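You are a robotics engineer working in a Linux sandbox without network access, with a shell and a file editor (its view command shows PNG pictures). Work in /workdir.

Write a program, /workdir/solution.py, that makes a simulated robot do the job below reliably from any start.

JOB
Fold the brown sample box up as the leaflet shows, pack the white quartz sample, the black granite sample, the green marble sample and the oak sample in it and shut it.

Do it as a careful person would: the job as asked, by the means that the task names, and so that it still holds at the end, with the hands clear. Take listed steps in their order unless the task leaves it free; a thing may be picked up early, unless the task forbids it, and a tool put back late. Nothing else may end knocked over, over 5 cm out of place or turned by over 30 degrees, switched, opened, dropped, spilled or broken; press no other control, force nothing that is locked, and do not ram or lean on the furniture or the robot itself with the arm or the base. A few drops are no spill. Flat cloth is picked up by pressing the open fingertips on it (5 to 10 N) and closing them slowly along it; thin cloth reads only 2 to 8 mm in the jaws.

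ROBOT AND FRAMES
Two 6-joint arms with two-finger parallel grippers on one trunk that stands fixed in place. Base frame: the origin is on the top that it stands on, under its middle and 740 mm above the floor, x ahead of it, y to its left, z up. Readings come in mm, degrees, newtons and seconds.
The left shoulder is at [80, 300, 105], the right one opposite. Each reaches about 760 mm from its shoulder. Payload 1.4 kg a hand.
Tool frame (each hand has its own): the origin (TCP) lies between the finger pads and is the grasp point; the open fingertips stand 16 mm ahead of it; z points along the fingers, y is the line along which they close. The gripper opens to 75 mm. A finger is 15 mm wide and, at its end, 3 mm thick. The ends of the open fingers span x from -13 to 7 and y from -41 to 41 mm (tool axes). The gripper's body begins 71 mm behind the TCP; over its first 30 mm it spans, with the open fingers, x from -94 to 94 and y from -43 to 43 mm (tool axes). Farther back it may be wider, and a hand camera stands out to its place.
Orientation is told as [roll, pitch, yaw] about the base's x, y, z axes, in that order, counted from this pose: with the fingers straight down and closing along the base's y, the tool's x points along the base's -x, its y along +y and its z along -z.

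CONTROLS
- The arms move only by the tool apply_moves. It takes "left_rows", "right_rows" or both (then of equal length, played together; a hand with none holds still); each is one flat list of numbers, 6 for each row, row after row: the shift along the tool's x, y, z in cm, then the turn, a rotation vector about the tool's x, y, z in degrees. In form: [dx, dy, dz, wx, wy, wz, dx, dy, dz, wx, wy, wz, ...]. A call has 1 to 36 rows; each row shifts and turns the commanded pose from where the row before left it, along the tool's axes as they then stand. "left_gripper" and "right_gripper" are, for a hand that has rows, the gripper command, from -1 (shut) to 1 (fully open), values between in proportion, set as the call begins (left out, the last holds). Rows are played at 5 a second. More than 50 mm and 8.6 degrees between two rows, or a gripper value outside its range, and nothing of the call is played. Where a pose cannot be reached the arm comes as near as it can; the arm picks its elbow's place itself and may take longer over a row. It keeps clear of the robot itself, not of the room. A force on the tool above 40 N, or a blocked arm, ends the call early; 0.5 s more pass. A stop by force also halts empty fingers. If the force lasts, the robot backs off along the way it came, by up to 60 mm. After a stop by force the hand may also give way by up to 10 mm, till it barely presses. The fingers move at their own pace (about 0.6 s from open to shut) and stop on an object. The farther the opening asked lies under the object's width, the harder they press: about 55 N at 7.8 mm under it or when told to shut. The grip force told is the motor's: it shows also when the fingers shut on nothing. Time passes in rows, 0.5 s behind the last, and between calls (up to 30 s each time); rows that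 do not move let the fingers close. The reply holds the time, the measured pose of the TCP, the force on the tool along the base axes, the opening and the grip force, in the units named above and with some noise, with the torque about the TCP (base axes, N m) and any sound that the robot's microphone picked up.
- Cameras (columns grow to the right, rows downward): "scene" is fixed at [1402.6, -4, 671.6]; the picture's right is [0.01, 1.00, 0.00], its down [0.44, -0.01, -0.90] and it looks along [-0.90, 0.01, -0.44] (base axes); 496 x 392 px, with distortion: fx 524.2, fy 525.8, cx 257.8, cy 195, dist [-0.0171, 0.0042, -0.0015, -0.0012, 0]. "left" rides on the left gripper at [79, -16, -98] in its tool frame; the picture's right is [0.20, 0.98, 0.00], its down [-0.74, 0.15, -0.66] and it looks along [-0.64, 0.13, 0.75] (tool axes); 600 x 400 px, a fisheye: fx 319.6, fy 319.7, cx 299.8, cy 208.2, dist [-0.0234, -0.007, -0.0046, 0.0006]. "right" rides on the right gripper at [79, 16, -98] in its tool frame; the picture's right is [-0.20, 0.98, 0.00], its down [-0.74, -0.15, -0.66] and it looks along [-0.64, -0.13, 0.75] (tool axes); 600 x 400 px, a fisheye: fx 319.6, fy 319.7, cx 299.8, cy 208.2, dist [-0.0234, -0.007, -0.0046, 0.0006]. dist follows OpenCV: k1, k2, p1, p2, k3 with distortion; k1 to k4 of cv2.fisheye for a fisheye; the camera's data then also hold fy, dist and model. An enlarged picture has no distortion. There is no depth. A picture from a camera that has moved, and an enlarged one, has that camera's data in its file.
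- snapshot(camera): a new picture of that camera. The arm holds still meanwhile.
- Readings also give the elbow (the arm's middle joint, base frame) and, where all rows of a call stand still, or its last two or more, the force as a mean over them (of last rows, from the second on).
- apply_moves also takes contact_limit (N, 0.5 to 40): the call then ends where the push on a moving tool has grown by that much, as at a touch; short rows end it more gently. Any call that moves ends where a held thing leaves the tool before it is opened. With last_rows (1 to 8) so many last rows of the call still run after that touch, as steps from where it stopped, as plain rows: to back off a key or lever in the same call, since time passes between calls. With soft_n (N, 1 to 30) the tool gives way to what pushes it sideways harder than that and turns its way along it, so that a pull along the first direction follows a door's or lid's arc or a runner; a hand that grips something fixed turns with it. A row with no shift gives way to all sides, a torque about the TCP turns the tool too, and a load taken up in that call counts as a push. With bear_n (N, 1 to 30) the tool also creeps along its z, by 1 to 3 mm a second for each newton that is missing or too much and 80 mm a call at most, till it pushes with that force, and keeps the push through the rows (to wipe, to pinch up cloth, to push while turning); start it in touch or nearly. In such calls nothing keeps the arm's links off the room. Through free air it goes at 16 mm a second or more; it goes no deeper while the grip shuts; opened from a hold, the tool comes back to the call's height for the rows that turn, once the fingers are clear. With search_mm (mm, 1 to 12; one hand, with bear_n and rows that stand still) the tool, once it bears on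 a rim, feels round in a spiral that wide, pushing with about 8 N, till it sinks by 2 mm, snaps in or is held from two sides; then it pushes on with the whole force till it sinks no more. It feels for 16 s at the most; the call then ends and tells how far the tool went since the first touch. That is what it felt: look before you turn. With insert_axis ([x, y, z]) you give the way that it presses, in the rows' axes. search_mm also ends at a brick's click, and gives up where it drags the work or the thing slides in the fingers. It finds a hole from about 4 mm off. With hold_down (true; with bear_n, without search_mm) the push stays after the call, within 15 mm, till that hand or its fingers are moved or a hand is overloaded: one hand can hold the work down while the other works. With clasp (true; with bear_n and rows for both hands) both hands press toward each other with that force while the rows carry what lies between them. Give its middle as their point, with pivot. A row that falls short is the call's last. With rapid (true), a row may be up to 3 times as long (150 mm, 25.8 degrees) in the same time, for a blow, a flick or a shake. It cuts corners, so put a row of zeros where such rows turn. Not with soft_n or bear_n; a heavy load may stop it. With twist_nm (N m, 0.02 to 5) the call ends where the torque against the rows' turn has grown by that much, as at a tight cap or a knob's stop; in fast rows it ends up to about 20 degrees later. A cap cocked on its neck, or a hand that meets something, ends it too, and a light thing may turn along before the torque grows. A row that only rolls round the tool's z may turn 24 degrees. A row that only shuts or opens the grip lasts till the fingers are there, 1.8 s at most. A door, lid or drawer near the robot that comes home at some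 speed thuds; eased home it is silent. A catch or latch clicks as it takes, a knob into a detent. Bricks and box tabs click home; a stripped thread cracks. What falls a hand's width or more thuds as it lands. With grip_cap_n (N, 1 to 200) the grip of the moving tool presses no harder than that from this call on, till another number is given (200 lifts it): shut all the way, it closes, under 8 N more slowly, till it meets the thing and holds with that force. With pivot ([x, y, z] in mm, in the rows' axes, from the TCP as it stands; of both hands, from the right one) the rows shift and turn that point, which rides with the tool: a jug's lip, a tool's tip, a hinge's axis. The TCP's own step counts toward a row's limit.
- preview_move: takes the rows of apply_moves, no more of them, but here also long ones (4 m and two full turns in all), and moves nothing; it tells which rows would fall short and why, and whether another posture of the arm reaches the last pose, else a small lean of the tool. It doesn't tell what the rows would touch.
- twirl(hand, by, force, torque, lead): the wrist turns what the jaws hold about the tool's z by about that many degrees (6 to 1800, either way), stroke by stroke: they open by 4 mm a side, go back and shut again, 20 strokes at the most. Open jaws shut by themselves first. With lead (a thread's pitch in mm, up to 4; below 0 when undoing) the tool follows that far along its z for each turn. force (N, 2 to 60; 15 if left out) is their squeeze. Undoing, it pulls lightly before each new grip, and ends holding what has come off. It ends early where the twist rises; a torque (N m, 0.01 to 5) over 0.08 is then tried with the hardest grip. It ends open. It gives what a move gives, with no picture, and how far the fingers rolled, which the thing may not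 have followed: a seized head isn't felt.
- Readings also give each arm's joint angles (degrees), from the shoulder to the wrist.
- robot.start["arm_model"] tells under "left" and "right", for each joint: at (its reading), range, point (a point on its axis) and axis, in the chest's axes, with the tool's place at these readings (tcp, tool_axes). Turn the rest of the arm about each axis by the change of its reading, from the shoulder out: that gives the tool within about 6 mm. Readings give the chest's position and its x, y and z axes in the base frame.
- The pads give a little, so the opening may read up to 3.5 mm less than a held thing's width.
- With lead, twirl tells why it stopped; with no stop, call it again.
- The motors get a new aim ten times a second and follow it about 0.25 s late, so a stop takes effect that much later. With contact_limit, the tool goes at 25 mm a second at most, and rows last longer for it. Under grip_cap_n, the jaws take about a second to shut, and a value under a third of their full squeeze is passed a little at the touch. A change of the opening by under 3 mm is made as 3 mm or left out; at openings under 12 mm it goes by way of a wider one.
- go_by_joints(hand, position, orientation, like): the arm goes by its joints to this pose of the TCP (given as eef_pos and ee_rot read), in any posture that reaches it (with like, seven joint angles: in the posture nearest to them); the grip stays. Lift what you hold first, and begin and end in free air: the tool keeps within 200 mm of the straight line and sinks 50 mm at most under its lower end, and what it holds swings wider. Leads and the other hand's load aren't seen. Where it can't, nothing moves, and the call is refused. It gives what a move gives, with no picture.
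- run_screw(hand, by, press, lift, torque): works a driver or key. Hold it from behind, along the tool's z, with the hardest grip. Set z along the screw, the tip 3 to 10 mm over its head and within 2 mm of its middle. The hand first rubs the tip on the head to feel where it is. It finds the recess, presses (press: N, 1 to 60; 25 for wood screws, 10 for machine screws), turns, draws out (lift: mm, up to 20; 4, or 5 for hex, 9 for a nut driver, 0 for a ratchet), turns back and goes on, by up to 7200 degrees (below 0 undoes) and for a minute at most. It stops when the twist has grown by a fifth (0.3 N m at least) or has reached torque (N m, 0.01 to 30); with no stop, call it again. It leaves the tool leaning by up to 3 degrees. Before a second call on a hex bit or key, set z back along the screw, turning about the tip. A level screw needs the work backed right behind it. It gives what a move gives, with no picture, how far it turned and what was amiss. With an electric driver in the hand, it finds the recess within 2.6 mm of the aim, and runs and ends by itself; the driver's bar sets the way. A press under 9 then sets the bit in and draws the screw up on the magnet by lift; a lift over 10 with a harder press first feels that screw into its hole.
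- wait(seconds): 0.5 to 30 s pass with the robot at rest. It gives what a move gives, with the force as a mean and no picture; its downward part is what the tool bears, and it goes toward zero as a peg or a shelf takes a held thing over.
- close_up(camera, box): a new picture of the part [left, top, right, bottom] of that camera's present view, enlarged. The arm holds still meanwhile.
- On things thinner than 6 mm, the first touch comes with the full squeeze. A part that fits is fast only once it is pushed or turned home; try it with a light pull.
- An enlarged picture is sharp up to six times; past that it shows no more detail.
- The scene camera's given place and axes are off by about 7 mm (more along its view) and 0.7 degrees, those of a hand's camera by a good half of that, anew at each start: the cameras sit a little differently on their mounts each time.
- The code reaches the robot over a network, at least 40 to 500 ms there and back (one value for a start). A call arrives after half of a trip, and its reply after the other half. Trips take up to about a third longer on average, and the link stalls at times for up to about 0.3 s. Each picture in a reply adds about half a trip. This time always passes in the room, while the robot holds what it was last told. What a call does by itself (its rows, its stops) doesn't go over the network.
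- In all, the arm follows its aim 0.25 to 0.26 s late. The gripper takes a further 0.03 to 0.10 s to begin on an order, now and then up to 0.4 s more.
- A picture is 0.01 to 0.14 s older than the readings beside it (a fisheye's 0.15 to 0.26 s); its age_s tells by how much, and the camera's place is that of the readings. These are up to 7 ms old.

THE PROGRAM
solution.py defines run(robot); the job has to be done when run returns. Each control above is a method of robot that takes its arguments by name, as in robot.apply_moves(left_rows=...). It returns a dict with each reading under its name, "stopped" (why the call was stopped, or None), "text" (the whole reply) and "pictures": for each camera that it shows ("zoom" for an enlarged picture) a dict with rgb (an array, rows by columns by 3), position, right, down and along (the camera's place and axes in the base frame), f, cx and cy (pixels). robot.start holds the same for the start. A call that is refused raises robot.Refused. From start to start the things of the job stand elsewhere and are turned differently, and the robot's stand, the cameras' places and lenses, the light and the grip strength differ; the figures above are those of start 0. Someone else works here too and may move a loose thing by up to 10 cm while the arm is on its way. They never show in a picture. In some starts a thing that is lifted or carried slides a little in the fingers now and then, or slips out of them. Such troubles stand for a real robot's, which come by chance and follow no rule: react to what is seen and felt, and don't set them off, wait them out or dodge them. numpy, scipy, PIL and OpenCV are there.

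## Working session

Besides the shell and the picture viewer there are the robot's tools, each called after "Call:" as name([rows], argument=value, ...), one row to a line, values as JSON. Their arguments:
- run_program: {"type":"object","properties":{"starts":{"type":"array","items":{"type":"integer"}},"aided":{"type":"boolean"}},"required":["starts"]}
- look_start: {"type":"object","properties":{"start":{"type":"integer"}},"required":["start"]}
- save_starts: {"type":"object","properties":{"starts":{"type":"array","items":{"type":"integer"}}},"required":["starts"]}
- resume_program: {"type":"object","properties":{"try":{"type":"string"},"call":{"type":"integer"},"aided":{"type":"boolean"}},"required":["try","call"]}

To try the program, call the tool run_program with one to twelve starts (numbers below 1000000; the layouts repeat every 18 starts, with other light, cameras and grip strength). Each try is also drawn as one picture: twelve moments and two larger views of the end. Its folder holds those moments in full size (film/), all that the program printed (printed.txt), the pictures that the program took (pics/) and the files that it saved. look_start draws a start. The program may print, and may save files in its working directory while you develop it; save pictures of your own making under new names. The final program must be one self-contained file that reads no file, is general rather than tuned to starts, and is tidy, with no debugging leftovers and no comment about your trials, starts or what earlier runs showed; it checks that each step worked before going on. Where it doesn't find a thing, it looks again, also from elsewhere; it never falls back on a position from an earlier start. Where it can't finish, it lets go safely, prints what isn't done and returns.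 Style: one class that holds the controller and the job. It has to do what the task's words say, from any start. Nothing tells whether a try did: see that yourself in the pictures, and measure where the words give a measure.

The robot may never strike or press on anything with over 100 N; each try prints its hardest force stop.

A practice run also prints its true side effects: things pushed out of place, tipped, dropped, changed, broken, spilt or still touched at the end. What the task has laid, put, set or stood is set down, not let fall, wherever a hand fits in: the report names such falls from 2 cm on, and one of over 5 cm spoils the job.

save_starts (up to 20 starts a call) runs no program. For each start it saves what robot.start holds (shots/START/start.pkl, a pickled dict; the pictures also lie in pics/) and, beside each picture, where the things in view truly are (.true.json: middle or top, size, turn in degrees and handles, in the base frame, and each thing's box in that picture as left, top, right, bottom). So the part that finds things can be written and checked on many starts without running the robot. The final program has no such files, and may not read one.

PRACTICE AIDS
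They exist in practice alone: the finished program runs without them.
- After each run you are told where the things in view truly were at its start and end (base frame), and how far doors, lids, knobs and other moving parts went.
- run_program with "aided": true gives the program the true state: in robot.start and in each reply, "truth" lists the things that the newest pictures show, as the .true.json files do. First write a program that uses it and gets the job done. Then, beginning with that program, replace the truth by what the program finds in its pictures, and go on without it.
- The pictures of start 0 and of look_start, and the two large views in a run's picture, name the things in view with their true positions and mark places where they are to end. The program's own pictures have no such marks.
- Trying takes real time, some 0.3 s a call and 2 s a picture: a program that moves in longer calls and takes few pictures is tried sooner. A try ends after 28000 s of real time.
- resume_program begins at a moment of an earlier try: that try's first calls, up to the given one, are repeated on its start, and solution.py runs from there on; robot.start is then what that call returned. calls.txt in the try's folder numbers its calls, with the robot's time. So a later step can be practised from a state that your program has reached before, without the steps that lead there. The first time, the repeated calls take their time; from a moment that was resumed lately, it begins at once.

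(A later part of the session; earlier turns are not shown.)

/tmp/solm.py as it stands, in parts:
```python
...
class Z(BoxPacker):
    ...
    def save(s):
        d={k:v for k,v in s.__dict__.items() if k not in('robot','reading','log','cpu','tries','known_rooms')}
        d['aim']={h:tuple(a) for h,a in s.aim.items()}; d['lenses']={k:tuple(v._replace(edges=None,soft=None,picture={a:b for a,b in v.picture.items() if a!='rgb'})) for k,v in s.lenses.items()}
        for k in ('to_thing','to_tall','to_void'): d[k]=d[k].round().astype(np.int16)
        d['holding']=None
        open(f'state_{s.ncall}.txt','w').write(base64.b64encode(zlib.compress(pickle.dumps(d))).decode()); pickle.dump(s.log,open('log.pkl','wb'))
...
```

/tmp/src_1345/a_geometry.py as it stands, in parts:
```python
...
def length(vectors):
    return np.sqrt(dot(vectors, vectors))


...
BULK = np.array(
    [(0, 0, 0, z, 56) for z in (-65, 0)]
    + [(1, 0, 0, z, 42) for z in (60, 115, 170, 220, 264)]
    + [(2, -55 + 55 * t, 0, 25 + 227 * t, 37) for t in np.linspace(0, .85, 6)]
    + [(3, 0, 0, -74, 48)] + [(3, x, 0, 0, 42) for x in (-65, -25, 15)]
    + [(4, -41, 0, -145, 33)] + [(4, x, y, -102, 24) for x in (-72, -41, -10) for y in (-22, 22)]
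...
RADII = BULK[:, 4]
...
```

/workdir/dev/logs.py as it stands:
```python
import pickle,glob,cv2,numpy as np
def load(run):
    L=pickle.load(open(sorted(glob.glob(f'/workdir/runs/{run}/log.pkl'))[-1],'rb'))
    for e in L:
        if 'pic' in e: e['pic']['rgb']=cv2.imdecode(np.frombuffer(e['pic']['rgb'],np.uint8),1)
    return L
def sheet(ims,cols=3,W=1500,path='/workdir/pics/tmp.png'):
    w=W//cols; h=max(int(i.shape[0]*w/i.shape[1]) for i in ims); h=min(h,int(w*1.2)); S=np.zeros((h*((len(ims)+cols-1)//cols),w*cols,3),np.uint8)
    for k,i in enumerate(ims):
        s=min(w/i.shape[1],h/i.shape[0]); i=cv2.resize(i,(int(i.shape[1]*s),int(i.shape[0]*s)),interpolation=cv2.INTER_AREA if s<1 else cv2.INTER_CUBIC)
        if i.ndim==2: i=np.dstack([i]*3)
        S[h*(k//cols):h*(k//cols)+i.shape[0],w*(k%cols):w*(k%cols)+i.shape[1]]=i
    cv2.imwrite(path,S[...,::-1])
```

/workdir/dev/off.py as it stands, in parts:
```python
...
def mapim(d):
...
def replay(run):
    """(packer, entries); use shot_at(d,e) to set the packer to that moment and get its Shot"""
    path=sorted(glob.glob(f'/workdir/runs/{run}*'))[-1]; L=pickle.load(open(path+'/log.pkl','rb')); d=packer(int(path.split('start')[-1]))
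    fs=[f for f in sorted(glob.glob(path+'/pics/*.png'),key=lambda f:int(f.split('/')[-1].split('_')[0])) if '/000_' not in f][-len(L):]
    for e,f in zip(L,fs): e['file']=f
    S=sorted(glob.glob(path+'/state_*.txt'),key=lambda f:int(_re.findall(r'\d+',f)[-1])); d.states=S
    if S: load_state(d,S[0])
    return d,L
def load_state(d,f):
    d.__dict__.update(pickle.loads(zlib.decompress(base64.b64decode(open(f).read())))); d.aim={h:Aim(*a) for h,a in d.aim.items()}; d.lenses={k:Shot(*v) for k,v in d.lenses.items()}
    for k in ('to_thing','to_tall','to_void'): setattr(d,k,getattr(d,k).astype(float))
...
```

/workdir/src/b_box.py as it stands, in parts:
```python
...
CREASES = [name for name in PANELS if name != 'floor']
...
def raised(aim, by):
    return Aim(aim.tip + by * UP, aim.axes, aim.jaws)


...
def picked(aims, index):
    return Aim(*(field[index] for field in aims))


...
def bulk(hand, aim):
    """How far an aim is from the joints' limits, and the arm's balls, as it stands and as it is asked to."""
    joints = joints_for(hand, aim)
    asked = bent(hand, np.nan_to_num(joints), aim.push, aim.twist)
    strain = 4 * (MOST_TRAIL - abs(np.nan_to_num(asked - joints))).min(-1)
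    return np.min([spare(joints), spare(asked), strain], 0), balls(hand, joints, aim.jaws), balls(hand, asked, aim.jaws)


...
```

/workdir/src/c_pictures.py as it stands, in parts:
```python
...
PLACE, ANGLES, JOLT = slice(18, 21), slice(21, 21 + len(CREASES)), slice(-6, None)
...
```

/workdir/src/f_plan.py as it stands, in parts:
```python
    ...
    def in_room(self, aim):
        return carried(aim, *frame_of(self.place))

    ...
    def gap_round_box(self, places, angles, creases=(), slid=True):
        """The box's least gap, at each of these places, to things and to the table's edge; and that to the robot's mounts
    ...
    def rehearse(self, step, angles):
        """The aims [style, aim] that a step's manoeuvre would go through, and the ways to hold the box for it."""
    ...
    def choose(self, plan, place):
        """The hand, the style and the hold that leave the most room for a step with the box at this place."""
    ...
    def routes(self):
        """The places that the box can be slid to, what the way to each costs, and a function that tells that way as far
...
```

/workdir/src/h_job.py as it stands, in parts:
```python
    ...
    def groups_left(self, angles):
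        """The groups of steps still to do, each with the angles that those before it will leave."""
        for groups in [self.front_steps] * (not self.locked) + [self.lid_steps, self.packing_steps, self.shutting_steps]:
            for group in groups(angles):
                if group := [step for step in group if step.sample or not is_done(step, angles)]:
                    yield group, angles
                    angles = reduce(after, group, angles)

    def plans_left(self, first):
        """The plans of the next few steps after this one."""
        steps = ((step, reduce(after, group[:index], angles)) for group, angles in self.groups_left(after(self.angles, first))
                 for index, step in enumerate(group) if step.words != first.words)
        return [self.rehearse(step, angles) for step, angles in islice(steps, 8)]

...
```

```bash
cd /workdir && awk '/STEP lock/{p=1} p' runs/104_start5/log.txt | head -120 | cut -c1-170
```

```text
[215 645s] STEP lock the front wall 1 cpu 138
[215 645s] DO lock the front wall  right (1,) room 18 hold 0,25,2 z-0,-62,-79 up-44,-44
[218 658s] track at 409,-99,31 err -1,-3,-0 s0.50/253 l0.47/235
[221 667s] track at 409,-100,31 err -1,-2,-0 r0.55/121
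[222 669s]    -12,-170,108 e0,-2,-2 F-0,0,1 op52 H-0,-1,-13 | | box 2,1,0
[223 671s]    -13,-168,77 e-1,-0,1 F0,-0,-0 op52 H-0,-1,-13 | | box 2,1,0
[224 672s]    -13,-146,76 e-1,-3,1 F-0,0,-0 op52 H-0,-1,-13 | WT=42 | box 2,1,0
[225 674s]    -11,-112,79 e1,-1,-2 F0,1,1 op52 H0,-1,-13 | FW=57 WT=60 | box 2,1,0
[226 676s]    -11,-89,79 e1,-0,1 F-0,1,-1 op52 H0,-1,-13 | FW=65 WT=70 IW=2 | box 2,1,0
[227 678s]    -11,-68,65 e1,-1,-2 F-0,1,-1 op52 H0,-1,-13 | FW=77 WT=81 LFE=99 RFE=100 | box 2,1,0
[228 679s]    -11,-61,52 e1,-1,-2 F-0,-0,-3 op52 H0,-0,-13 | FW=84 WT=87 IW=8 LS=88 LFE=110 RS=88 RFE=110 | box 2,1,0
[229 680s]    -11,-60,46 e1,1,2 F0,-1,-6 op52 H0,-1,-13 | WT=93 LS=92 RS=92 | box 2,1,0
[230 682s]    -11,-62,46 e1,1,11 F0,-1,-9 op52 H-0,-0,-13 | | box 2,1,0
[231 683s]    -11,-60,45 e1,3,15 F0,-1,-13 op46 H0,-0,-13 | IW=11 | box 2,1,0
[232 684s]    -11,-64,45 e1,2,19 F1,-1,-14 op40 H0,-0,-13 | WT=87 IW=17 | box 2,1,0
[233 685s]    -11,-68,48 e1,-1,16 F0,-0,-11 op25 H0,-0,-13 | FW=86 WT=89 IW=11 LFE=112 RFE=113 | box 3,1,0
[234 687s]    -11,-73,50 e1,-0,18 F0,-0,-11 op12 H0,-0,-13 | IW=7 LFE=107 RS=90 RFE=107 | box 3,1,0
[235 688s]    -11,-72,49 e1,-5,17 F0,0,-9 op24 H0,-0,-13 | FW=90 LFE=112 RFE=112 | box 3,1,0
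[236 690s]    -11,-72,49 e1,-5,17 F0,0,-11 op24 H0,-0,-13 | | box 3,1,0
[237 691s]    -11,-75,49 e1,-2,17 F0,-0,-11 op12 H0,-0,-13 | FW=84 WT=94 LFE=105 RFE=106 | box 3,1,0
[238 693s]    -11,-73,49 e1,-6,17 F0,1,-9 op24 H0,-0,-13 | FW=88 LFE=109 RFE=109 | box 3,1,0
[239 694s]    -10,-73,49 e2,-6,17 F0,1,-11 op24 H0,-0,-13 | | box 3,1,0
[240 696s]    -11,-75,49 e1,-1,17 F0,-0,-11 op13 H0,-0,-13 | FW=84 LFE=103 RFE=104 | box 3,1,0
[241 697s]    -11,-75,49 e1,-8,17 F0,1,-9 op23 H0,-0,-13 | FW=87 LFE=106 RFE=106 | box 3,1,0
[242 698s]    -11,-75,49 e1,-8,17 F0,1,-11 op23 H0,-0,-13 | | box 2,1,0
[243 700s]    -11,-75,49 e1,-2,17 F0,0,-11 op12 H0,-0,-13 | FW=83 LFE=99 RFE=98 | box 2,1,0
[244 702s]    -11,-75,49 e1,-8,17 F0,1,-9 op24 H0,-0,-13 | FW=87 LFE=102 RFE=101 | box 2,1,0
Trying to lock the front wall: the inner wall does not come down.
[251 715s] track at 410,-99,31 err -2,-3,-0 s0.53/270 r0.57/258
[251 715s] measure True 2 s0.53/270 r0.54/267 FW 54 WT 32 IW 22 LS 80 LFE 92 RS 79 RFE 92
[251 715s] inspect at 410,-99,31 err -2,-3,-0 s0.53/270 r0.54/267 FW 54/50 WT 32/52 IW 22/5 LS 80/80 LFE 92/93 RS 79/80 RFE 92/92
[251 715s] STEP lock the front wall 1 cpu 157
[251 715s] DO lock the front wall  right (1,) room 18 hold 0,25,2 z-0,-62,-79 up-44,-44
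[254 738s] track at 410,-99,31 err -2,-3,-0 s0.53/250 l0.46/231 WT 33/52 IW 22/5
[257 746s] track at 410,-100,31 err -2,-2,-0 r0.56/103 WT 33/52 IW 22/5
[258 749s]    -12,-146,108 e-0,-1,-2 F-0,0,1 op52 H-0,-1,-13 | FW=50 WT=52 LS=80 LFE=93 RS=80 RFE=92 | box 2,0,0
[259 750s]    -12,-146,80 e0,-0,1 F-0,0,-0 op52 H-0,-1,-13 | | box 2,0,0
[260 752s]    -11,-124,79 e1,-3,1 F-0,0,-0 op52 H-0,-1,-13 | | box 2,0,0
[261 754s]    -11,-88,78 e1,1,-0 F-0,1,-0 op52 H-0,-1,-13 | FW=69 WT=66 | box 2,0,0
[262 756s]    -11,-68,65 e1,-1,-3 F-0,1,-0 op52 H-0,-1,-13 | FW=81 WT=75 LFE=100 RFE=100 | box 2,0,0
[263 757s]    -11,-61,52 e1,-0,-2 F0,-0,-3 op52 H-0,-1,-13 | FW=87 WT=81 IW=11 LS=87 LFE=110 RS=87 RFE=110 | box 2,0,0
[264 758s]    -11,-61,45 e1,0,1 F0,-1,-6 op52 H-0,-1,-13 | WT=88 LS=92 RS=92 | box 2,0,0
[265 760s]    -12,-62,44 e0,1,9 F0,-1,-9 op52 H-0,-1,-13 | | box 2,0,0
[266 761s]    -12,-60,43 e0,4,13 F0,-1,-12 op46 H-0,-1,-13 | IW=15 | box 2,0,0
[267 763s]    -11,-61,43 e1,4,17 F1,-1,-14 op40 H0,-1,-13 | WT=83 IW=20 | box 2,0,0
[268 764s]    -11,-66,47 e1,2,17 F0,-1,-11 op26 H-0,-1,-13 | FW=90 IW=18 | box 2,0,0
[269 766s]    -11,-72,49 e1,1,17 F0,-0,-11 op13 H-0,-1,-13 | FW=88 WT=87 IW=11 LFE=108 RFE=107 | box 2,0,0
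[270 767s]    -11,-72,49 e1,-5,17 F0,1,-9 op24 H-0,-1,-13 | FW=91 LFE=110 RFE=110 | box 2,0,0
[271 769s]    -11,-72,49 e1,-5,17 F0,1,-11 op24 H-0,-1,-13 | | box 2,0,0
[272 770s]    -11,-73,49 e1,0,17 F0,-0,-11 op13 H-0,-1,-13 | FW=88 WT=91 LFE=106 RFE=106 | box 2,0,0
[273 772s]    -11,-75,49 e1,-8,17 F0,1,-9 op24 H-0,-1,-13 | | box 2,0,0
[274 773s]    -11,-75,48 e1,-8,16 F0,1,-10 op24 H-0,-1,-13 | | box 2,0,0
[275 775s]    -11,-75,48 e1,-2,16 F0,0,-10 op14 H-0,-1,-13 | FW=84 WT=93 LFE=102 RFE=102 | box 2,0,0
[276 776s]    -11,-77,49 e1,-10,17 F0,1,-9 op24 H-0,-1,-13 | | box 2,0,0
[277 778s]    -11,-77,49 e1,-10,17 F0,1,-10 op24 H-0,-1,-13 | | box 2,0,0
[278 779s]    -11,-76,49 e1,-3,17 F0,0,-11 op14 H-0,-1,-13 | LFE=99 RFE=99 | box 2,0,0
[279 781s]    -11,-76,49 e1,-9,17 F0,1,-9 op23 H0,-1,-13 | | box 2,0,0
Trying to lock the front wall: the inner wall does not come down.
[286 794s] track at 411,-99,31 err -2,-2,-0 s0.53/278 r0.54/280 WT 40/52
[286 794s] measure True 2 s0.52/278 r0.54/286 FW 54 WT 43 IW 14 LS 79 LFE 93 RS 79 RFE 88
[286 794s] inspect at 411,-99,31 err -2,-2,-0 s0.52/278 r0.54/286 FW 54/52 WT 43/52 IW 14/8 LS 79/80 LFE 93/93 RS 79/80 RFE 88/92
[286 794s] STEP lock the front wall 1 cpu 173
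[286 794s] DO lock the front wall  right (1,) room 19 hold 0,25,2 z-0,-62,-79 up-44,-44
[289 814s] track at 411,-99,31 err -2,-2,-0 s0.53/254 l0.46/227
[292 824s] track at 412,-100,31 err -3,-1,-0 r0.55/103
[293 826s]    -13,-143,109 e-1,-1,-1 F0,-0,0 op52 H-0,-0,-12 | FW=51 WT=52 IW=8 LS=80 LFE=93 RS=80 RFE=92 | box 3,-0,0
[294 827s]    -12,-144,79 e0,-2,2 F-0,0,-1 op52 H-0,-0,-12 | | box 3,-0,0
[295 829s]    -11,-121,79 e1,-4,2 F-0,0,-1 op52 H-0,-0,-12 | | box 3,-0,0
[296 831s]    -10,-89,79 e2,-0,1 F-0,1,-1 op52 H-0,-1,-12 | FW=70 WT=62 | box 3,-0,0
[297 832s]    -10,-68,66 e2,-1,-2 F-0,1,-1 op52 H-0,-1,-12 | FW=83 WT=71 IW=10 LFE=100 RFE=100 | box 3,-0,0
[298 834s]    -10,-63,52 e2,-2,-2 F0,-0,-3 op52 H-0,-0,-12 | FW=86 WT=79 IW=16 LS=87 LFE=106 RS=87 RFE=106 | box 3,-0,0
[299 835s]    -10,-63,44 e2,-2,1 F0,-0,-5 op52 H-0,-0,-12 | WT=87 LS=92 RS=92 | box 3,-0,0
[300 836s]    -10,-64,44 e2,-1,9 F0,-1,-9 op52 H-0,0,-12 | | box 3,-0,0
[301 838s]    -11,-62,43 e1,2,13 F0,-1,-12 op46 H-0,-0,-12 | IW=19 | box 3,-0,0
[302 839s]    -11,-62,42 e1,3,16 F0,-1,-13 op40 H-0,-0,-12 | WT=82 IW=25 | box 3,-0,0
[303 840s]    -11,-68,36 e1,-1,6 F0,-0,-7 op24 H-0,-0,-12 | FW=89 WT=96 IW=40 LFE=90 RFE=91 | box 3,-0,0
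[304 842s]    -11,-72,34 e1,1,12 F0,-0,-9 op15 H-0,-0,-12 | IW=60 | box 3,-0,0
[305 843s]    -11,-67,29 e1,0,7 F0,-0,-5 op24 H-0,-0,-12 | IW=50 | box 3,-0,0
[306 845s]    -11,-67,24 e1,-0,2 F-0,-0,-5 op24 H-0,-0,-12 | IW=54 | box 3,-0,0
[307 846s]    -11,-71,24 e1,2,2 F0,-1,-5 op16 H-0,-0,-12 | WT=82 IW=83 LS=89 RS=89 | box 3,-0,0
[308 848s]    -11,-67,14 e1,1,3 F0,-0,-3 op24 H-0,-0,-12 | WT=91 IW=68 | box 3,-0,0
[309 849s]    -11,-69,15 e1,1,7 F0,-1,-3 op19 H-0,-0,-12 | WT=84 IW=80 | box 3,-0,0
[310 851s] STOPPED stopped in row 3 (right hand): the held thing left the tool; the commanded pose is now the measured one
[311 852s]    -12,-73,9 e0,0,1 F0,-0,-1 op13 H-0,0,-12 | WT=80 IW=100 | box 3,1,0
[312 854s]    -13,-72,16 e-1,-1,-4 F0,0,2 op16 H-0,0,-12 | | box 3,1,0
[313 856s] heard: click, click
[313 856s]    -13,-74,17 e-1,-0,-3 F0,0,1 op9 H-0,0,-12 | | box 3,1,0
[314 858s]    -13,-74,14 e-1,-1,4 F1,0,-16 op9 H-0,0,-12 | | box 3,1,0
[315 860s]    -12,-72,4 e0,-1,-2 F-0,0,1 op16 H-0,0,-12 | | box 3,1,0
[316 861s]    -12,-68,5 e0,-2,-3 F-0,0,1 op26 H-0,0,-12 | | box 3,1,0
[317 863s]    -11,-67,80 e1,-1,-0 F0,0,0 op26 H-0,0,-12 | | box 3,1,0
[318 864s]    -0,-70,76 e-0,1,-4 F0,-0,1 op0 H-0,0,-12 | | box 3,1,0
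[319 867s]    2,-70,50 e2,1,-0 F0,-0,-17 op0 H-0,0,-12 | WT=88 IW=91 | box 3,1,0
[320 869s]    1,-70,91 e1,1,-4 F-0,-0,1 op0 H-0,0,-12 | | box 3,1,0
[326 878s] track at 412,-99,31 err -1,-3,-0 s0.52/246 l0.45/290
[326 878s] measure True 2 s0.52/245 l0.46/289
[326 878s] inspect at 412,-99,31 err -1,-3,-0 s0.52/245 l0.46/289
[326 878s] STEP fold the back wall up 1 cpu 178
[326 878s] goal 480,-40,60 14 13s
[326 878s] DO move the box 480,-40,60 right (-90, -1, 20) room 28 
[329 904s] track at 412,-99,31 err -2,-3,-0 s0.50/254 r0.49/184
[330 908s]    -15,-74,74 e0,-1,2 F0,0,-1 op32  | | box 3,1,0
[331 909s]    -15,-74,25 e0,-1,3 F1,0,-1 op32  | | box 3,1,0
[332 911s]    -15,-74,24 e0,-0,2 F0,0,-1 op9  | | box 2,-0,0
[333 914s]    115,-55,25 e1,-1,3 F0,0,-1 op9  | | box 95,16,29
[334 916s]    115,-56,25 e1,-2,3 F0,0,-1 op32  | | box 95,16,29
[335 917s]    114,-55,75 e-0,-1,3 F-0,0,-1 op32  | | box 95,16,29
[338 919s] track at 484,-39,60 err -1,-4,-1 s0.44/320 r0.49/271
[338 919s] measure True 2 s0.44/321 r0.50/271
[338 919s] inspect at 484,-39,60 err -1,-4,-1 s0.44/321 r0.50/271
[338 919s] DO fold the back wall up  right (-1, 35) room 40 
[341 925s] track at 484,-39,60 err -1,-4,-1 s0.42/322 r0.53/178
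[342 928s]    -16,-75,74 e-1,-1,2 F0,0,-0 op36  | | box 4,1,1
[343 930s]    -16,-75,26 e-1,-2,4 F1,-0,-1 op36  | | box 4,1,1
[344 932s]    -15,-74,24 e-0,-1,2 F1,-0,-1 op9  | | box 4,-0,1
[345 938s]    -14,99,153 e1,0,6 F-0,-0,-1 op9  | BW=88 | box 7,77,2
[347 952s]    -14,-74,25 e1,-0,4 F0,-0,-1 op9  | BW=39 | box 7,0,1
[348 953s]    -14,-74,25 e1,-1,3 F0,0,-1 op36  | | box 7,0,1
[349 954s]    -14,-72,67 e1,1,-5 F-1,0,1 op36  | | box 7,0,1
[352 957s] track at 486,-37,60 err -0,-6,-0 s0.40/285 r0.54/259
```

```bash
cd /workdir && awk '/STEP lock/{p=1} p' runs/104_start6/log.txt | head -48 | cut -c1-170
```

```text
[203 515s] STEP lock the front wall 1 cpu 109
[203 515s] DO lock the front wall  right (-1,) room 18 hold 0,25,2 z-31,-31,-90 up-31,31
[206 522s] track at 307,-95,100 err -8,-1,-1 s0.47/242 l0.49/256
[209 530s] track at 307,-95,100 err -7,-1,-1 r0.50/175
[210 532s]    11,-161,108 e-1,1,-2 F0,0,0 op52 H-1,-0,-13 | | box -0,-8,1
[211 534s]    10,-164,80 e-2,-1,3 F0,-0,-1 op52 H-1,-0,-13 | | box -0,-8,1
[212 535s]    11,-138,76 e-1,-1,-0 F0,-0,0 op52 H-1,-0,-13 | WT=45 | box -0,-8,1
[213 537s]    11,-109,80 e-1,2,-1 F-0,1,0 op52 H-1,-1,-13 | FW=60 WT=57 | box -0,-8,1
[214 538s]    11,-87,77 e-1,2,-1 F-0,1,-0 op52 H-1,-1,-13 | FW=69 WT=68 IW=2 | box -0,-8,1
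[215 540s]    11,-69,68 e-1,-2,0 F0,1,-1 op52 H-1,-1,-13 | FW=80 WT=75 LFE=97 RFE=97 | box -0,-8,1
[216 541s]    11,-61,55 e-1,-0,1 F0,-1,-4 op52 H-1,-0,-13 | FW=87 WT=81 IW=7 LS=86 LFE=108 RS=86 RFE=108 | box -0,-8,1
[217 542s]    10,-60,46 e-2,1,2 F1,-1,-6 op52 H-1,-0,-13 | WT=91 LS=92 RS=92 | box -0,-8,1
[218 543s]    10,-60,44 e-2,3,9 F2,-3,-10 op52 H-1,-0,-13 | | box -0,-8,1
[219 545s]    11,-57,43 e-1,6,13 F2,-3,-13 op46 H-1,-0,-13 | WT=89 IW=12 | box -0,-8,1
[220 546s]    11,-57,42 e-1,8,16 F2,-3,-15 op41 H-1,-0,-13 | WT=86 IW=16 | box -0,-8,1
[221 547s]    11,-62,44 e-1,5,14 F2,-2,-11 op26 H-1,-0,-13 | FW=91 WT=67 IW=45 | box -0,-8,1
[222 549s]    11,-71,40 e-1,2,9 F1,-1,-8 op13 H-1,-0,-13 | FW=89 WT=97 IW=59 LFE=90 RFE=90 | box -0,-8,1
[223 550s]    12,-66,31 e-0,2,4 F0,-1,-4 op24 H-1,-0,-13 | WT=95 IW=48 | box -0,-8,1
[224 551s]    11,-65,24 e-1,2,2 F0,-1,-5 op24 H-1,-0,-13 | IW=54 | box -0,-8,1
[225 552s]    11,-68,24 e-1,5,2 F0,-1,-6 op16 H-1,-0,-13 | WT=84 IW=79 LS=89 RS=89 | box -0,-8,1
[226 554s]    12,-65,14 e-0,3,2 F0,-1,-3 op24 H-1,-0,-13 | WT=94 IW=64 | box -0,-8,1
[227 556s]    12,-67,14 e-0,3,6 F1,-1,-3 op20 H-1,-0,-13 | WT=83 IW=81 | box -0,-8,1
[228 557s] STOPPED stopped in row 3 (right hand): the held thing left the tool; the commanded pose is now the measured one
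[229 558s] heard: click, click
[229 558s]    12,-73,10 e-0,1,2 F0,-0,-1 op12 H-1,-0,-13 | WT=81 IW=98 | box -1,-7,1
[230 559s]    11,-70,17 e-1,2,-3 F-0,0,1 op16 H-1,-0,-13 | | box -1,-7,1
[231 561s]    11,-72,18 e-1,1,-2 F-0,0,1 op9 H-1,-0,-13 | | box -1,-7,1
[232 563s]    10,-72,15 e-2,1,5 F1,-1,-16 op9 H-1,-0,-13 | | box -1,-7,1
[233 565s]    9,-71,5 e-3,0,-1 F0,0,0 op16 H-1,-0,-13 | | box -1,-7,1
[234 566s]    11,-72,17 e-1,-1,-3 F0,0,1 op16 H-1,-0,-13 | | box -1,-7,1
[235 568s]    11,-73,19 e-1,1,-1 F0,0,1 op9 H-1,-0,-13 | | box -1,-7,1
[236 569s]    9,-71,6 e-3,3,-4 F0,-0,-13 op10 H-1,-0,-13 | WT=85 IW=95 | box -1,-7,1
[237 571s]    11,-71,4 e-1,0,-2 F0,0,1 op16 H-1,-0,-13 | | box -1,-7,1
[238 572s]    11,-70,16 e-1,1,-4 F-0,0,2 op16 H-1,-0,-13 | | box -1,-7,1
[239 574s]    10,-73,19 e-2,0,-1 F0,0,0 op9 H-1,-0,-13 | | box -1,-7,1
[240 576s]    11,-71,15 e-1,2,5 F1,-1,-17 op9 H-1,-0,-13 | | box -1,-7,1
[241 578s]    9,-70,4 e-3,1,-2 F0,-0,1 op16 H-1,-0,-13 | | box -1,-7,1
[242 579s]    10,-72,17 e-2,-1,-3 F0,0,1 op16 H-1,-0,-13 | | box -1,-7,1
[243 581s]    10,-73,18 e-2,1,-2 F0,0,1 op9 H-1,-0,-13 | | box -1,-7,1
[244 582s]    8,-72,6 e-4,2,-4 F0,-0,-13 op10 H-1,-0,-13 | WT=89 IW=92 | box -1,-7,1
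[245 583s] STOPPED stopped in row 1 (right hand): the force on the tool passed its limit at 40 N (the readings are from after the stop); the commanded pose is now the mea
Trying to lock the front wall: stopped in row 1 (right hand): the force on the tool passed its limit at 40 N (the readings are from after the stop); the commanded pose is
[254 596s] track at 304,-97,100 err -7,-1,-1 s0.47/245 l0.42/310 FW 34/89 WT 37/88 IW -2/91
[254 596s] measure False 2 s0.49/277 l0.53/289 FW 90 WT 81 IW 114 LS 89 LFE 117 RS 89 RFE 98
[256 616s] track at 304,-97,100 err -7,-1,-1 s0.49/278 l0.54/288 r0.52/220 IW 115/91 LFE 117/90
[256 616s] measure False 3 s0.47/259 l0.56/277 r0.56/219 FW 89 WT 83 IW 95 LS 89 LFE 78 RS 89 RFE 96
[258 640s] track at 304,-97,100 err -7,-1,-1 s0.47/258 l0.57/277 r0.56/219 r0.50/261 LFE 78/90
[258 640s] measure False 4 s0.45/279 l0.58/266 r0.58/213 r0.50/258 FW 89 WT 83 IW 95 LS 89 LFE 78 RS 89 RFE 78
```

```bash
cd /workdir && grep -h "heard" runs/*/log.txt runs/*/printed.txt 2>/dev/null | sed 's/^\[[^]]*\] //' | cut -c1-60 | sort | uniq -c | sort -rn | head; for f in runs/1*/log.txt runs/09*/log.txt; do n=$(grep -c "heard" $f); [ $n -gt 0 ] && echo $f $(grep "heard" $f | tr '\n' ' ' | cut -c1-150); done; grep -n "move the box\|STEP\|goal\|inspect at" runs/104_start1/log.txt | sed -n '25,75p' | cut -c1-150
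```

```text
      8 heard: click, click
      1 seat   290s r -0.7,-72.1,47.9 e-0.7,-0.1,0.9 F0.4,-0.1,-6.4 
runs/103_start0/log.txt [324 835s] heard: click, click
runs/103_start10/log.txt [275 621s] heard: click, click
runs/103_start2/log.txt [278 628s] heard: click, click
runs/104_start1/log.txt [232 584s] heard: click, click
runs/104_start5/log.txt [313 856s] heard: click, click
runs/104_start6/log.txt [229 558s] heard: click, click
runs/104_start8/log.txt [279 632s] heard: click, click
151:[202 528s] STEP lock the front wall 1 cpu 112
188:[244 604s] inspect at 235,-142,10 err 8,1,0 s0.45/253 l0.55/294
189:[244 604s] STEP fold the back wall up 1 cpu 118
190:[244 604s] goal 380,-180,30 20 3s
191:[244 604s] DO move the box 380,-180,30 right (-90, -1, 0) room 40 
201:[256 634s] inspect at 369,-179,31 err 8,1,-1 s0.56/304 r0.44/263
213:[270 673s] inspect at 371,-178,30 err 8,2,0 s0.55/334 l0.52/257 BW 38/39
214:[270 673s] STEP bend the left wing 2 cpu 134
227:[288 715s] inspect at 371,-178,30 err 7,2,0 s0.57/349 l0.53/246 BW 39/38 RLW 73/74
228:[288 715s] STEP bend the left wing 1 cpu 140
241:[306 762s] inspect at 371,-178,30 err 7,2,0 s0.57/342 l0.60/281 BW 39/39 LLW 73/73
242:[306 762s] STEP bend the flap 1 cpu 146
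255:[324 815s] inspect at 371,-178,30 err 7,2,-0 s0.59/349 r0.56/321 BW 16/17 flap 65/64
256:[324 815s] STEP set the left wing 2 cpu 151
267:[340 852s] inspect at 371,-179,30 err 7,1,-0 s0.57/324 r0.55/353 BW 14/13 LLW 103/98
268:[340 852s] STEP set the right wing 1 cpu 156
279:[357 891s] inspect at 371,-180,30 err 7,2,-0 s0.57/319 l0.54/301 BW 10/10 RLW 98/98
280:[357 891s] STEP pack the white quartz sample 1 cpu 161
289:[376 934s] inspect at 373,-184,30 err 7,2,0 s0.56/320 r0.56/286
290:[376 934s] STEP pack the black granite sample 1 cpu 166
299:[393 970s] inspect at 373,-184,30 err 7,1,0 s0.57/319 r0.55/283
300:[393 970s] STEP pack the green marble sample 1 cpu 171
301:[393 970s] goal 340,-140,30 19 1s
302:[393 970s] DO move the box 340,-140,30 right (180, 1, 0) room 40 
312:[405 993s] inspect at 338,-144,29 err 8,1,0 s0.58/311 r0.51/277
313:[405 993s] DO move the box 340,-140,30 left (180, -1, 25) room 40 
323:[417 1017s] inspect at 334,-147,29 err 8,1,0 s0.56/310 r0.56/286
324:[417 1017s] DO move the box 340,-140,30 left (180, -1, 25) room 40 
334:[429 1039s] inspect at 331,-149,29 err 8,1,0 s0.57/312 r0.55/284
335:[429 1039s] DO move the box 340,-140,30 left (180, -1, 25) room 40 
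345:[441 1062s] inspect at 329,-148,29 err 8,1,0 s0.56/315 r0.55/282
354:[456 1092s] inspect at 329,-148,29 err 8,1,0 s0.57/313 r0.55/286
355:[456 1092s] STEP pack the oak sample 1 cpu 193
356:[456 1092s] goal 260,-160,0 16 1s
357:[456 1092s] DO move the box 260,-160,0 left (180, -1, 25) room 40 
367:[468 1118s] inspect at 257,-161,0 err 7,0,0 s0.51/207 l0.57/305
376:[485 1149s] inspect at 257,-161,0 err 7,0,0 s0.49/189 r0.54/265
377:[485 1149s] STEP fold the lid up 1 cpu 203
387:[500 1182s] inspect at 257,-161,0 err 7,3,-0 s0.51/217 r0.53/291 BW 44/45 lid 23/22
388:[500 1182s] STEP shut the lid 1 cpu 211
399:[515 1216s] inspect at 257,-160,0 err 7,1,0 s0.45/179 r0.52/193 BW 89/87 lid 89/91
```

```bash
cd /workdir && sed -n '/^\[4[0-9] /,/^\[6[0-4] /p' runs/104_start8/log.txt | cut -c1-330 | head -40; cat dev/off.py | head -60
```

```text
[40 96s]    135,-0,34 e-1,-0,0 F0,0,-0 op0 H-0,-1,-13 | | box -1,0,0
[41 98s]    138,-1,2 e1,-1,5 F1,0,-3 op0 H-0,-1,-13 | | box -1,0,0
[42 100s]    125,-2,1 e1,-2,1 F-7,1,-3 op0 H4,-1,-13 | | box -1,0,0
[43 102s]    116,-2,26 e-2,-2,1 F-7,1,0 op0 H4,-1,-13 | RS=36 | box -1,0,0
[44 104s]    103,-2,38 e-0,-2,3 F-6,0,-1 op0 H3,-1,-13 | RS=57 | box -1,0,0
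[45 107s]    49,-1,31 e-2,-1,1 F-4,0,-3 op0 H2,-1,-13 | RS=135 | box -1,0,0
[47 117s]    107,-2,79 e0,-2,-2 F-0,0,1 op0 H0,-1,-13 | RS=80 | box -1,0,0
[49 121s] ['left hand out of reach, approached as far as the arm can: row 1 (row 1: the arm would meet the other arm; short by 28.0 mm and 3.0 degrees)']
Trying to look: a move fell short.
[54 128s] ['left hand out of reach, approached as far as the arm can: row 4 (row 4: the arm would meet the other arm; short by 12.0 mm and 0.0 degrees)']
[55 129s] ['left hand out of reach, approached as far as the arm can: row 1 (row 1: the arm would meet the other arm; short by 44.0 mm and 4.0 degrees)']
Trying to look: a move fell short.
[64 142s] track at 280,-239,28 err 2,-1,-0 s0.58/300 r0.43/218
# offline: load src, truth maps
import sys,glob,pickle,time; sys.path.insert(0,'/workdir/dev')
from util import truth as _truth
exec(compile(''.join(open(f).read() for f in sorted(glob.glob('/workdir/src/[a-x]_*.py'))),'src','exec'))
np.set_printoptions(precision=1,suppress=True,linewidth=200)
class R0:
    class Refused(Exception): pass
def packer(n):
    r=R0(); r.start=pickle.load(open(f'/workdir/shots/{n%18}/start.pkl','rb')); d=BoxPacker(r); d.rehearsal=None; d.angles={k:0. for k in CREASES}; return d
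def rect(t,size=None):
    B,o=frame_of([*t['centre'][:2],t['yaw']]); p=(CELLS-o)@B; s=size or t['size']; return (abs(p[...,0])<s[0]/2)&(abs(p[...,1])<s[1]/2)
def truth_map(d,n,free=False):
    T=_truth(n); b=T['brown sample box']; d.place=np.array([*b['centre'][:2],b['yaw']]); d.T=T
    c=TRAYS.get(n)
    if 'blue sample tray' not in T: T['blue sample tray']=dict(centre=c[:2],yaw=c[2],size=(180,200))
    t=T['blue sample tray']; B,o=frame_of([*t['centre'][:2],t['yaw']])
    d.samples={k:np.array([*(o+B@p)[:2],t['yaw']+y]) for k,p,y in (('white quartz',(-39,48,0),-4),('black granite',(40,-48,0),-4),('green marble',(40,48,0),4),('oak',(-39,-48,0),-3))}
    tall=rect(T['box leaflet']) if n in(5,13) else CELLS[...,0]>9999
    thing=tall|rect(T['blue sample tray']) if not free else CELLS[...,0]>9999
    void=(CELLS@toward(-50)>410) if n not in(5,13) and not free else CELLS[...,0]<-90
    d.to_tall,d.to_thing,d.to_void=distances_to(tall&(not free)),distances_to(thing),distances_to(void)
def plans(d,steps):
    out=[]; a=dict(d.angles)
    for s in steps:
        out.append(d.rehearse(s,a)); a={**a,**{k:v[0] for k,v in s.result.items()}}
    return out,a
TRAYS={3:(492,-5,45),2:(425,118,-127),4:(511,129,-11),6:(354,201,-172),7:(387,206,148),8:(462,63,143)}
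from logs import load,sheet
def shots_of(d,L):
    out=[]
    for e in L:
        d.reading=e['reading']; out.append(d.shot_of(e['tag'].split()[-1],e['pic']))
    return out
def overlay(d,shot,state=None,sc=1):
    im=shot.picture['rgb'].copy(); im[shot.clear==0]=im[shot.clear==0]//2+np.array([0,60,0],np.uint8)
    im=cv2.resize(im,None,fx=sc,fy=sc,interpolation=cv2.INTER_CUBIC)
    l,w=d.sighting(shot,d.state() if state is None else state)
    for (u,v),k in zip(l.points[w>0],l.dark[w>0]): cv2.circle(im,(int(((u+.5)*sc-.5)*8),int(((v+.5)*sc-.5)*8)),6,(255,0,0) if k else (0,0,255),-1,shift=3)
    return im
def cal(d,L,S):
    b=L[0]['things']['box']; tp=np.array([*b['centre'][:2],b['yaw']],float)
    for h in HANDS:
        m=mount_error([s for s in S if s.camera==h],75.2); d.mount[h]=ZERO if m is None else m
    d.place=tp
    for k in [5,8,6,9,0,7,10,3,4]:
        if k<len(S):
            f=d.aligned(S[k])
            if f.match>.2: d.take_in(f)
def mapim(d):
    im=np.full((*d.to_thing.shape,3),200,np.uint8); im[d.to_void<0]=40; im[d.to_thing<0]=(230,160,60); im[d.to_tall<0]=(220,40,40); im[d.tray]=(40,80,220)
    im=cv2.resize(im,None,fx=4,fy=4,interpolation=cv2.INTER_NEAREST)
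    def px(p): return (int((p[1]+805)*.4),int((p[0]+305)*.4))
    B,o=frame_of(d.place)
    for p in card_points(d.angles)[1]@B.T+o: cv2.circle(im,px(p),1,(0,0,0),-1)
    for k,t in d.TT.items():
        if k in('box leaflet','blue sample tray') and 'size' in t:
            B,o=frame_of([*t['centre'][:2],t.get('yaw',0)]); cv2.polylines(im,[np.array([px(o+B@[a*t['size'][0]/2,b*t['size'][1]/2,0]) for a,b in((1,1),(1,-1),(-1,-1),(-1,1))])],True,(0,160,0),2)
    return im[::-1,::-1]
import base64,zlib,re as _re
from util import loadpic
```

```bash
cd /workdir && sed -n '29,40p' runs/104_start8/log.txt | cut -c1-200; sed -n '46,58p' runs/104_start8/calls.txt | cut -c1-420; sed -n '60,100p' dev/off.py
```

```text
[64 142s] DO move the box 340,-140,40 right (0, -1, 25) room 21 
[67 156s] track at 280,-239,28 err 2,-1,-0 s0.57/283 r0.43/149
[68 158s]    84,-15,72 e-0,-0,0 F0,0,-0 op32  | | box -2,2,0
[69 160s]    83,-16,22 e-1,-1,0 F0,0,-0 op32  | | box -2,2,0
[70 161s]    75,-15,21 e-1,0,-1 F0,-0,0 op2  | RS=90 | box -2,2,-1
[71 164s]    173,61,23 e-2,-2,1 F0,0,-1 op2  | | box 92,63,11
[72 165s]    183,64,23 e-0,-1,1 F-0,0,-0 op32  | RS=80 | box 93,63,11
[73 166s]    184,63,69 e1,-1,-3 F-0,-0,1 op32  | | box 93,63,11
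[76 170s] track at 336,-141,39 err 1,-1,0 s0.58/327 r0.48/276
[76 170s] measure True 2 s0.58/327 r0.48/276
[76 170s] inspect at 336,-141,39 err 2,-1,0 s0.58/327 r0.48/276
[76 170s] DO fold the left side up  right (1, 0) room 18 hold 25,0,2 z-0,-62,-79 up-44,-44
46 115.5 s wait
47 117.3 s apply_moves
48 119.4 s apply_moves
49 121.0 s apply_moves
50 122.2 s apply_moves
51 123.9 s apply_moves
52 124.8 s go_by_joints
53 126.0 s apply_moves
54 127.5 s apply_moves
55 128.7 s apply_moves
56 130.0 s apply_moves
57 131.6 s apply_moves
58 132.5 s go_by_joints
from util import loadpic
def replay(run):
    """(packer, entries); use shot_at(d,e) to set the packer to that moment and get its Shot"""
    path=sorted(glob.glob(f'/workdir/runs/{run}*'))[-1]; L=pickle.load(open(path+'/log.pkl','rb')); d=packer(int(path.split('start')[-1]))
    fs=[f for f in sorted(glob.glob(path+'/pics/*.png'),key=lambda f:int(f.split('/')[-1].split('_')[0])) if '/000_' not in f][-len(L):]
    for e,f in zip(L,fs): e['file']=f
    S=sorted(glob.glob(path+'/state_*.txt'),key=lambda f:int(_re.findall(r'\d+',f)[-1])); d.states=S
    if S: load_state(d,S[0])
    return d,L
def load_state(d,f):
    d.__dict__.update(pickle.loads(zlib.decompress(base64.b64decode(open(f).read())))); d.aim={h:Aim(*a) for h,a in d.aim.items()}; d.lenses={k:Shot(*v) for k,v in d.lenses.items()}
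    for k in ('to_thing','to_tall','to_void'): setattr(d,k,getattr(d,k).astype(float))
def shot_at(d,e):
    st=e['state']; d.reading=e['reading']; d.offset={c:st[p] for c,p in ERRORS.items()}; d.place=st[PLACE]; d.angles=dict(zip(CREASES,st[ANGLES])); d.doubts=e['doubts'].astype(float)
    d.mount=e['mount']; d.samples=dict(e['samples']); d.packed=list(e['packed']); pic=loadpic(e['file']); pic={k:np.array(v) if isinstance(v,list) else v for k,v in pic.items()}
    return d.shot_of(e['camera'],pic)
def ready(n):
    """packer with the real maps of layout n"""
    d=packer(n); load_state(d,sorted(glob.glob(f'/workdir/runs/09[78]_start{54+n}/state_*.txt'))[-1]); d.TT=_truth(n)
    d.__dict__.update(pickle.load(open(f'/workdir/dev/map{n}.pkl','rb'))); return d
```

```bash
cd /workdir && grep -n "DO fold" runs/104_start8/log.txt | head -1; cat > /tmp/b1.py <<'E'
import sys; sys.path.insert(0,'/workdir/dev')
from off import *
d,L=replay('104_start8')
load_state(d,'/workdir/runs/104_start8/state_29.txt'); d.known_rooms={}; d.tries=Counter()
g=next(d.groups_left(d.angles))[0]
plans=[d.rehearse(s,d.angles) for s in g]
for p in plans:
    c=d.choose(p,d.place); print(p.step.words,c.hand,c.style,c.room)
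    if c.hand=='right' and 'right' in p.step.words:
        hold=d.in_room(picked(c.hold,-1)); last=d.in_room(picked(c.aims,-1))
        for dz in (0,20,40,60,78):
            a=bulk('left',raised(hold,dz))[1]; b=bulk('right',last)[1]
            D=length(a[:,None]-b[None])-RADII[:,None]-RADII; D[:2]=999; D[:,:2]=999
            i,j=np.unravel_index(D.argmin(),D.shape); print(dz,D.min().round(),BULK[i],BULK[j])
        print(hold.tip,last.tip)
E
OMP_NUM_THREADS=1 python3 /tmp/b1.py; ls runs/104_start8/ | head -50 | tr '\n' ' '
```

```text
5:[29 71s] DO fold the right side up  right (-1, 0) room 16 hold -25,0,2 z-0,-62,-79 up-44,44
fold the left side up right (1, -45) -8.892250666839779
fold the right side up right (-1, 0) 16.413708709275028
0 26.0 [  3. -65.   0.   0.  42.] [  1.   0.   0. 115.  42.]
20 22.0 [  3. -65.   0.   0.  42.] [  1.   0.   0. 170.  42.]
40 15.0 [  3. -65.   0.   0.  42.] [  1.   0.   0. 170.  42.]
60 12.0 [  3. -65.   0.   0.  42.] [  1.   0.   0. 170.  42.]
78 6.0 [  3. -65.   0.   0.  42.] [  1.   0.   0. 220.  42.]
[ 257.9 -250.3    2. ] [ 374.4 -189.2   80. ]
calls.txt film film.png log.pkl log.txt pics printed.txt solution.py state_116.txt state_131.txt state_146.txt state_173.txt state_188.txt state_210.txt state_233.txt state_289.txt state_29.txt state_303.txt state_321.txt state_352.txt state_370.txt state_386.txt state_402.txt state_417.txt state_432.txt state_447.txt state_464.txt state_479.txt state_495.txt state_64.txt state_98.txt 
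```

```bash
cd /workdir && cat > /tmp/b2.py <<'E'
import sys; sys.path.insert(0,'/workdir/dev')
from off import *
d,L=replay('104_start1')
load_state(d,'/workdir/runs/104_start1/state_393.txt'); d.known_rooms={}; d.tries=Counter()
g=next(d.groups_left(d.angles))[0]
p=d.rehearse(g[0],d.angles); print(g[0].words,g[0].styles,d.place)
for pl in [(340,-140,30),(330,-145,29),(326,-148,29),(323,-150,29),(321,-149,29),(340,-150,30),(330,-140,30),(350,-130,30),(360,-120,30)]:
    pl=np.array(pl,float); c=d.choose(p,pl); print(pl,c.hand,c.style,round(c.room,1),d.gap_round_box(pl[None],p.angles,p.step.result,slid=False),[round(d.choose(q,pl).room) for q in d.plans_left(p.step)])
E
OMP_NUM_THREADS=1 python3 /tmp/b2.py; sed -n '302,346p' runs/104_start1/log.txt | grep -v "measure\|track" | cut -c1-120
```

```text
pack the green marble sample {'left': [(0, 12), (90, 12), (180, 12), (270, 12), (90, 24), (270, 24)]} [ 380.3 -182.7   30.3]
[ 340. -140.   30.] left (270, 24) 40.0 [62.] [40, 23, 26]
[ 330. -145.   29.] left (270, 24) 40.0 [59.] [40, 21, 26]
[ 326. -148.   29.] left (270, 24) 40.0 [59.] [40, 20, 24]
[ 323. -150.   29.] left (270, 24) 40.0 [59.] [40, 19, 23]
[ 321. -149.   29.] left (270, 24) 40.0 [66.] [40, 17, 24]
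[ 340. -150.   30.] None None -15.0 [53.] [-15, 27, 21]
[ 330. -140.   30.] left (270, 24) 40.0 [67.] [40, 16, 26]
[ 350. -130.   30.] left (270, 24) 40.0 [62.] [40, 26, 31]
[ 360. -120.   30.] left (270, 24) 40.0 [59.] [40, 31, 36]
[393 970s] DO move the box 340,-140,30 right (180, 1, 0) room 40 
[397 982s]    -86,-15,70 e-2,0,-2 F0,0,1 op32  | | box -7,3,-0
[398 984s]    -84,-15,23 e1,-0,1 F-0,-0,-0 op32  | | box -7,3,-0
[399 985s]    -80,-15,22 e-3,0,0 F0,-0,-1 op2  | | box -10,1,-0
[400 987s]    -88,39,23 e2,-3,1 F-0,1,0 op2  | | box -17,55,-1
[401 988s]    -97,42,20 e1,-1,-2 F-0,1,2 op32  | | box -17,55,-1
[402 990s]    -100,41,69 e-2,-1,-3 F-0,1,2 op32  | | box -17,55,-1
[405 993s] inspect at 338,-144,29 err 8,1,0 s0.58/311 r0.51/277
[405 993s] DO move the box 340,-140,30 left (180, -1, 25) room 40 
[409 1005s]    -86,16,72 e-1,1,0 F0,-0,-0 op32  | | box -7,3,-0
[410 1006s]    -85,15,25 e-0,0,3 F0,-0,-1 op32  | | box -7,3,-0
[411 1008s]    -81,15,24 e-4,-0,2 F0,-0,-1 op2  | | box -12,3,-0
[412 1009s]    -81,15,25 e-1,-5,3 F0,1,-0 op2  | | box -12,3,-0
[413 1010s]    -87,19,23 e1,-0,1 F-0,0,-0 op32  | | box -12,3,-0
[414 1012s]    -86,21,66 e2,1,-6 F-0,1,2 op32  | | box -12,3,-0
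[417 1017s] inspect at 334,-147,29 err 8,1,0 s0.56/310 r0.56/286
[417 1017s] DO move the box 340,-140,30 left (180, -1, 25) room 40 
[421 1027s]    -85,17,75 e-0,2,3 F-0,-0,-1 op32  | | box -7,3,-0
[422 1029s]    -85,15,26 e-0,0,4 F-0,-0,-1 op32  | | box -7,3,-0
[423 1030s]    -80,15,25 e-4,-0,3 F0,-0,-1 op2  | | box -12,2,-0
[424 1032s]    -79,16,26 e-4,-4,4 F0,0,-1 op2  | | box -11,3,-0
[425 1033s]    -82,19,24 e1,-1,2 F-0,0,-0 op32  | | box -11,3,-0
[426 1034s]    -83,22,67 e1,2,-5 F-0,0,1 op32  | | box -11,3,-0
[429 1039s] inspect at 331,-149,29 err 8,1,0 s0.57/312 r0.55/284
[429 1039s] DO move the box 340,-140,30 left (180, -1, 25) room 40 
[433 1050s]    -84,17,72 e1,2,0 F-0,0,-0 op32  | | box -7,3,-0
[434 1052s]    -84,15,26 e0,0,4 F-0,-0,-1 op32  | | box -7,3,-0
[435 1054s]    -80,15,24 e-3,0,2 F0,-0,-1 op2  | | box -11,2,-0
[436 1054s]    -77,17,25 e-5,-3,3 F1,0,-0 op2  | | box -9,5,-0
[437 1056s]    -78,20,23 e2,1,1 F-0,-0,-0 op32  | | box -9,5,-0
[438 1057s]    -78,22,68 e2,2,-4 F0,0,1 op32  | | box -9,5,-0
[441 1062s] inspect at 329,-148,29 err 8,1,0 s0.56/315 r0.55/282
[441 1062s] DO pack the green marble sample  left (270, 24) room 35 
```

```bash
cd /workdir && python3 /tmp/a9.py 104; cat /tmp/a9.py; cat > /tmp/b3.py <<'E'
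import sys; sys.path.insert(0,'/workdir/dev')
from off import *
d,L=replay('104_start5')
print([s.split('_')[-1] for s in d.states])
load_state(d,[s for s in d.states if int(s.split('_')[-1][:-4])<=143][-1]); d.known_rooms={}; d.tries=Counter()
e=[e for e in L if e['n']<=143][-1]; st=e['state']; d.place=st[PLACE]; d.angles=dict(zip(CREASES,st[ANGLES])); print(d.place)
places,costs,leg=d.routes(); way=leg(np.array([400,-100,30.]))
print(np.c_[way,d.gap_round_box(way,d.angles)])
d.TT=dict(e['things']); 
for k in ('blue sample tray','box leaflet'): print(k,d.TT[k]['centre'],d.TT[k].get('yaw'),d.TT[k].get('size'))
ims=[]
for w in way[::3]:
    d.place=w; ims.append(mapim(d)[120:420,130:520])
while len(ims)%3: ims.append(0*ims[0])
from PIL import Image
Image.fromarray(np.vstack([np.hstack(ims[i:i+3]) for i in range(0,len(ims),3)])).save('/workdir/pics/tmp.png')
E
OMP_NUM_THREADS=1 python3 /tmp/b3.py; sed -n '/^\[143 /,/^\[155 /p' runs/104_start5/log.txt | cut -c1-150
```

```text
104_start5 154 after move the box blue sample tray [ 247. -258.   28.] [ 262. -285.   16.]
104_start5 154 after move the box box leaflet [354. 428. -85.] [351. 428. -85.]
import pickle,sys,glob,numpy as np
for r in sorted(glob.glob(f'runs/{sys.argv[1]}*')):
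    L=pickle.load(open(r+'/log.pkl','rb')); last={}
    for e in L:
        for k in ('blue sample tray','box leaflet','red t-shirt'):
            t=e['things'].get(k)
            if t:
                c=np.array([*t['centre'][:2],t.get('yaw',0)])
                if k in last and abs(c-last[k]).max()>1.5: print(r[5:],e['n'],e['tag'],k,last[k],c)
                last[k]=c
['29.txt', '51.txt', '73.txt', '100.txt', '115.txt', '143.txt', '170.txt', '192.txt', '215.txt', '251.txt', '286.txt', '326.txt', '352.txt', '370.txt', '378.txt', '386.txt', '417.txt', '435.txt', '451.txt', '469.txt', '486.txt', '505.txt', '522.txt', '541.txt', '568.txt', '584.txt']
[300.5  -3.1 -99. ]
[[ 300.5   -3.1  -99.    49. ]
 [ 320.     0.   -90.    45. ]
 [ 340.     0.   -90.    45. ]
 [ 360.     0.   -90.    49. ]
 [ 380.     0.   -80.    35. ]
 [ 400.     0.   -70.     5. ]
 [ 420.     0.   -60.     9. ]
 [ 420.     0.   -50.    17. ]
 [ 440.   -20.   -40.    17. ]
 [ 460.   -40.   -30.     9. ]
 [ 480.   -60.   -20.     5. ]
 [ 480.   -80.   -10.     5. ]
 [ 460.  -100.     0.     5. ]
 [ 440.  -100.    10.     5. ]
 [ 420.  -100.    20.     5. ]
 [ 400.  -100.    30.    17. ]]
blue sample tray [247.0, -258.0, 6.0] 28.0 [180.0, 200.0, 11.0]
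box leaflet [354.0, 428.0, 133.0] -85.0 [420.0, 193.0, 265.0]
[143 458s] track at 301,-1,-98 err -0,-2,-1 s0.42/200 r0.51/338
[143 458s] measure True 2 s0.43/200 r0.51/340 RFE 94
[143 458s] inspect at 301,-1,-98 err -0,-2,-1 s0.43/200 r0.51/340 RFE 94/92
[143 458s] STEP fold the left back ear in 1 cpu 112
[143 458s] goal 400,-100,30 17 3s
[143 458s] DO move the box 400,-100,30 right (180, 1, 12) room 11 
[146 470s] track at 301,-1,-98 err -0,-2,-1 s0.41/190 r0.48/194
[147 474s]    -86,-12,75 e-2,3,3 F-0,-0,-1 op32  | | box -3,-0,1
[148 475s]    -87,-13,23 e-2,2,1 F-0,-0,-0 op32  | | box -3,-0,1
[149 477s]    -78,-13,22 e-2,2,-0 F-0,-0,0 op2  | LS=90 | box -3,-1,1
[150 484s]    138,67,22 e-2,4,0 F-0,-0,0 op2  | | box 76,120,129
[151 486s]    144,59,22 e-1,3,-0 F-0,-0,0 op32  | LS=80 | box 76,119,129
[152 487s]    145,57,71 e0,0,-1 F-0,-0,0 op32  | | box 76,119,129
[155 491s] track at 406,-97,30 err 0,-2,0 s0.47/253 r0.53/296
```

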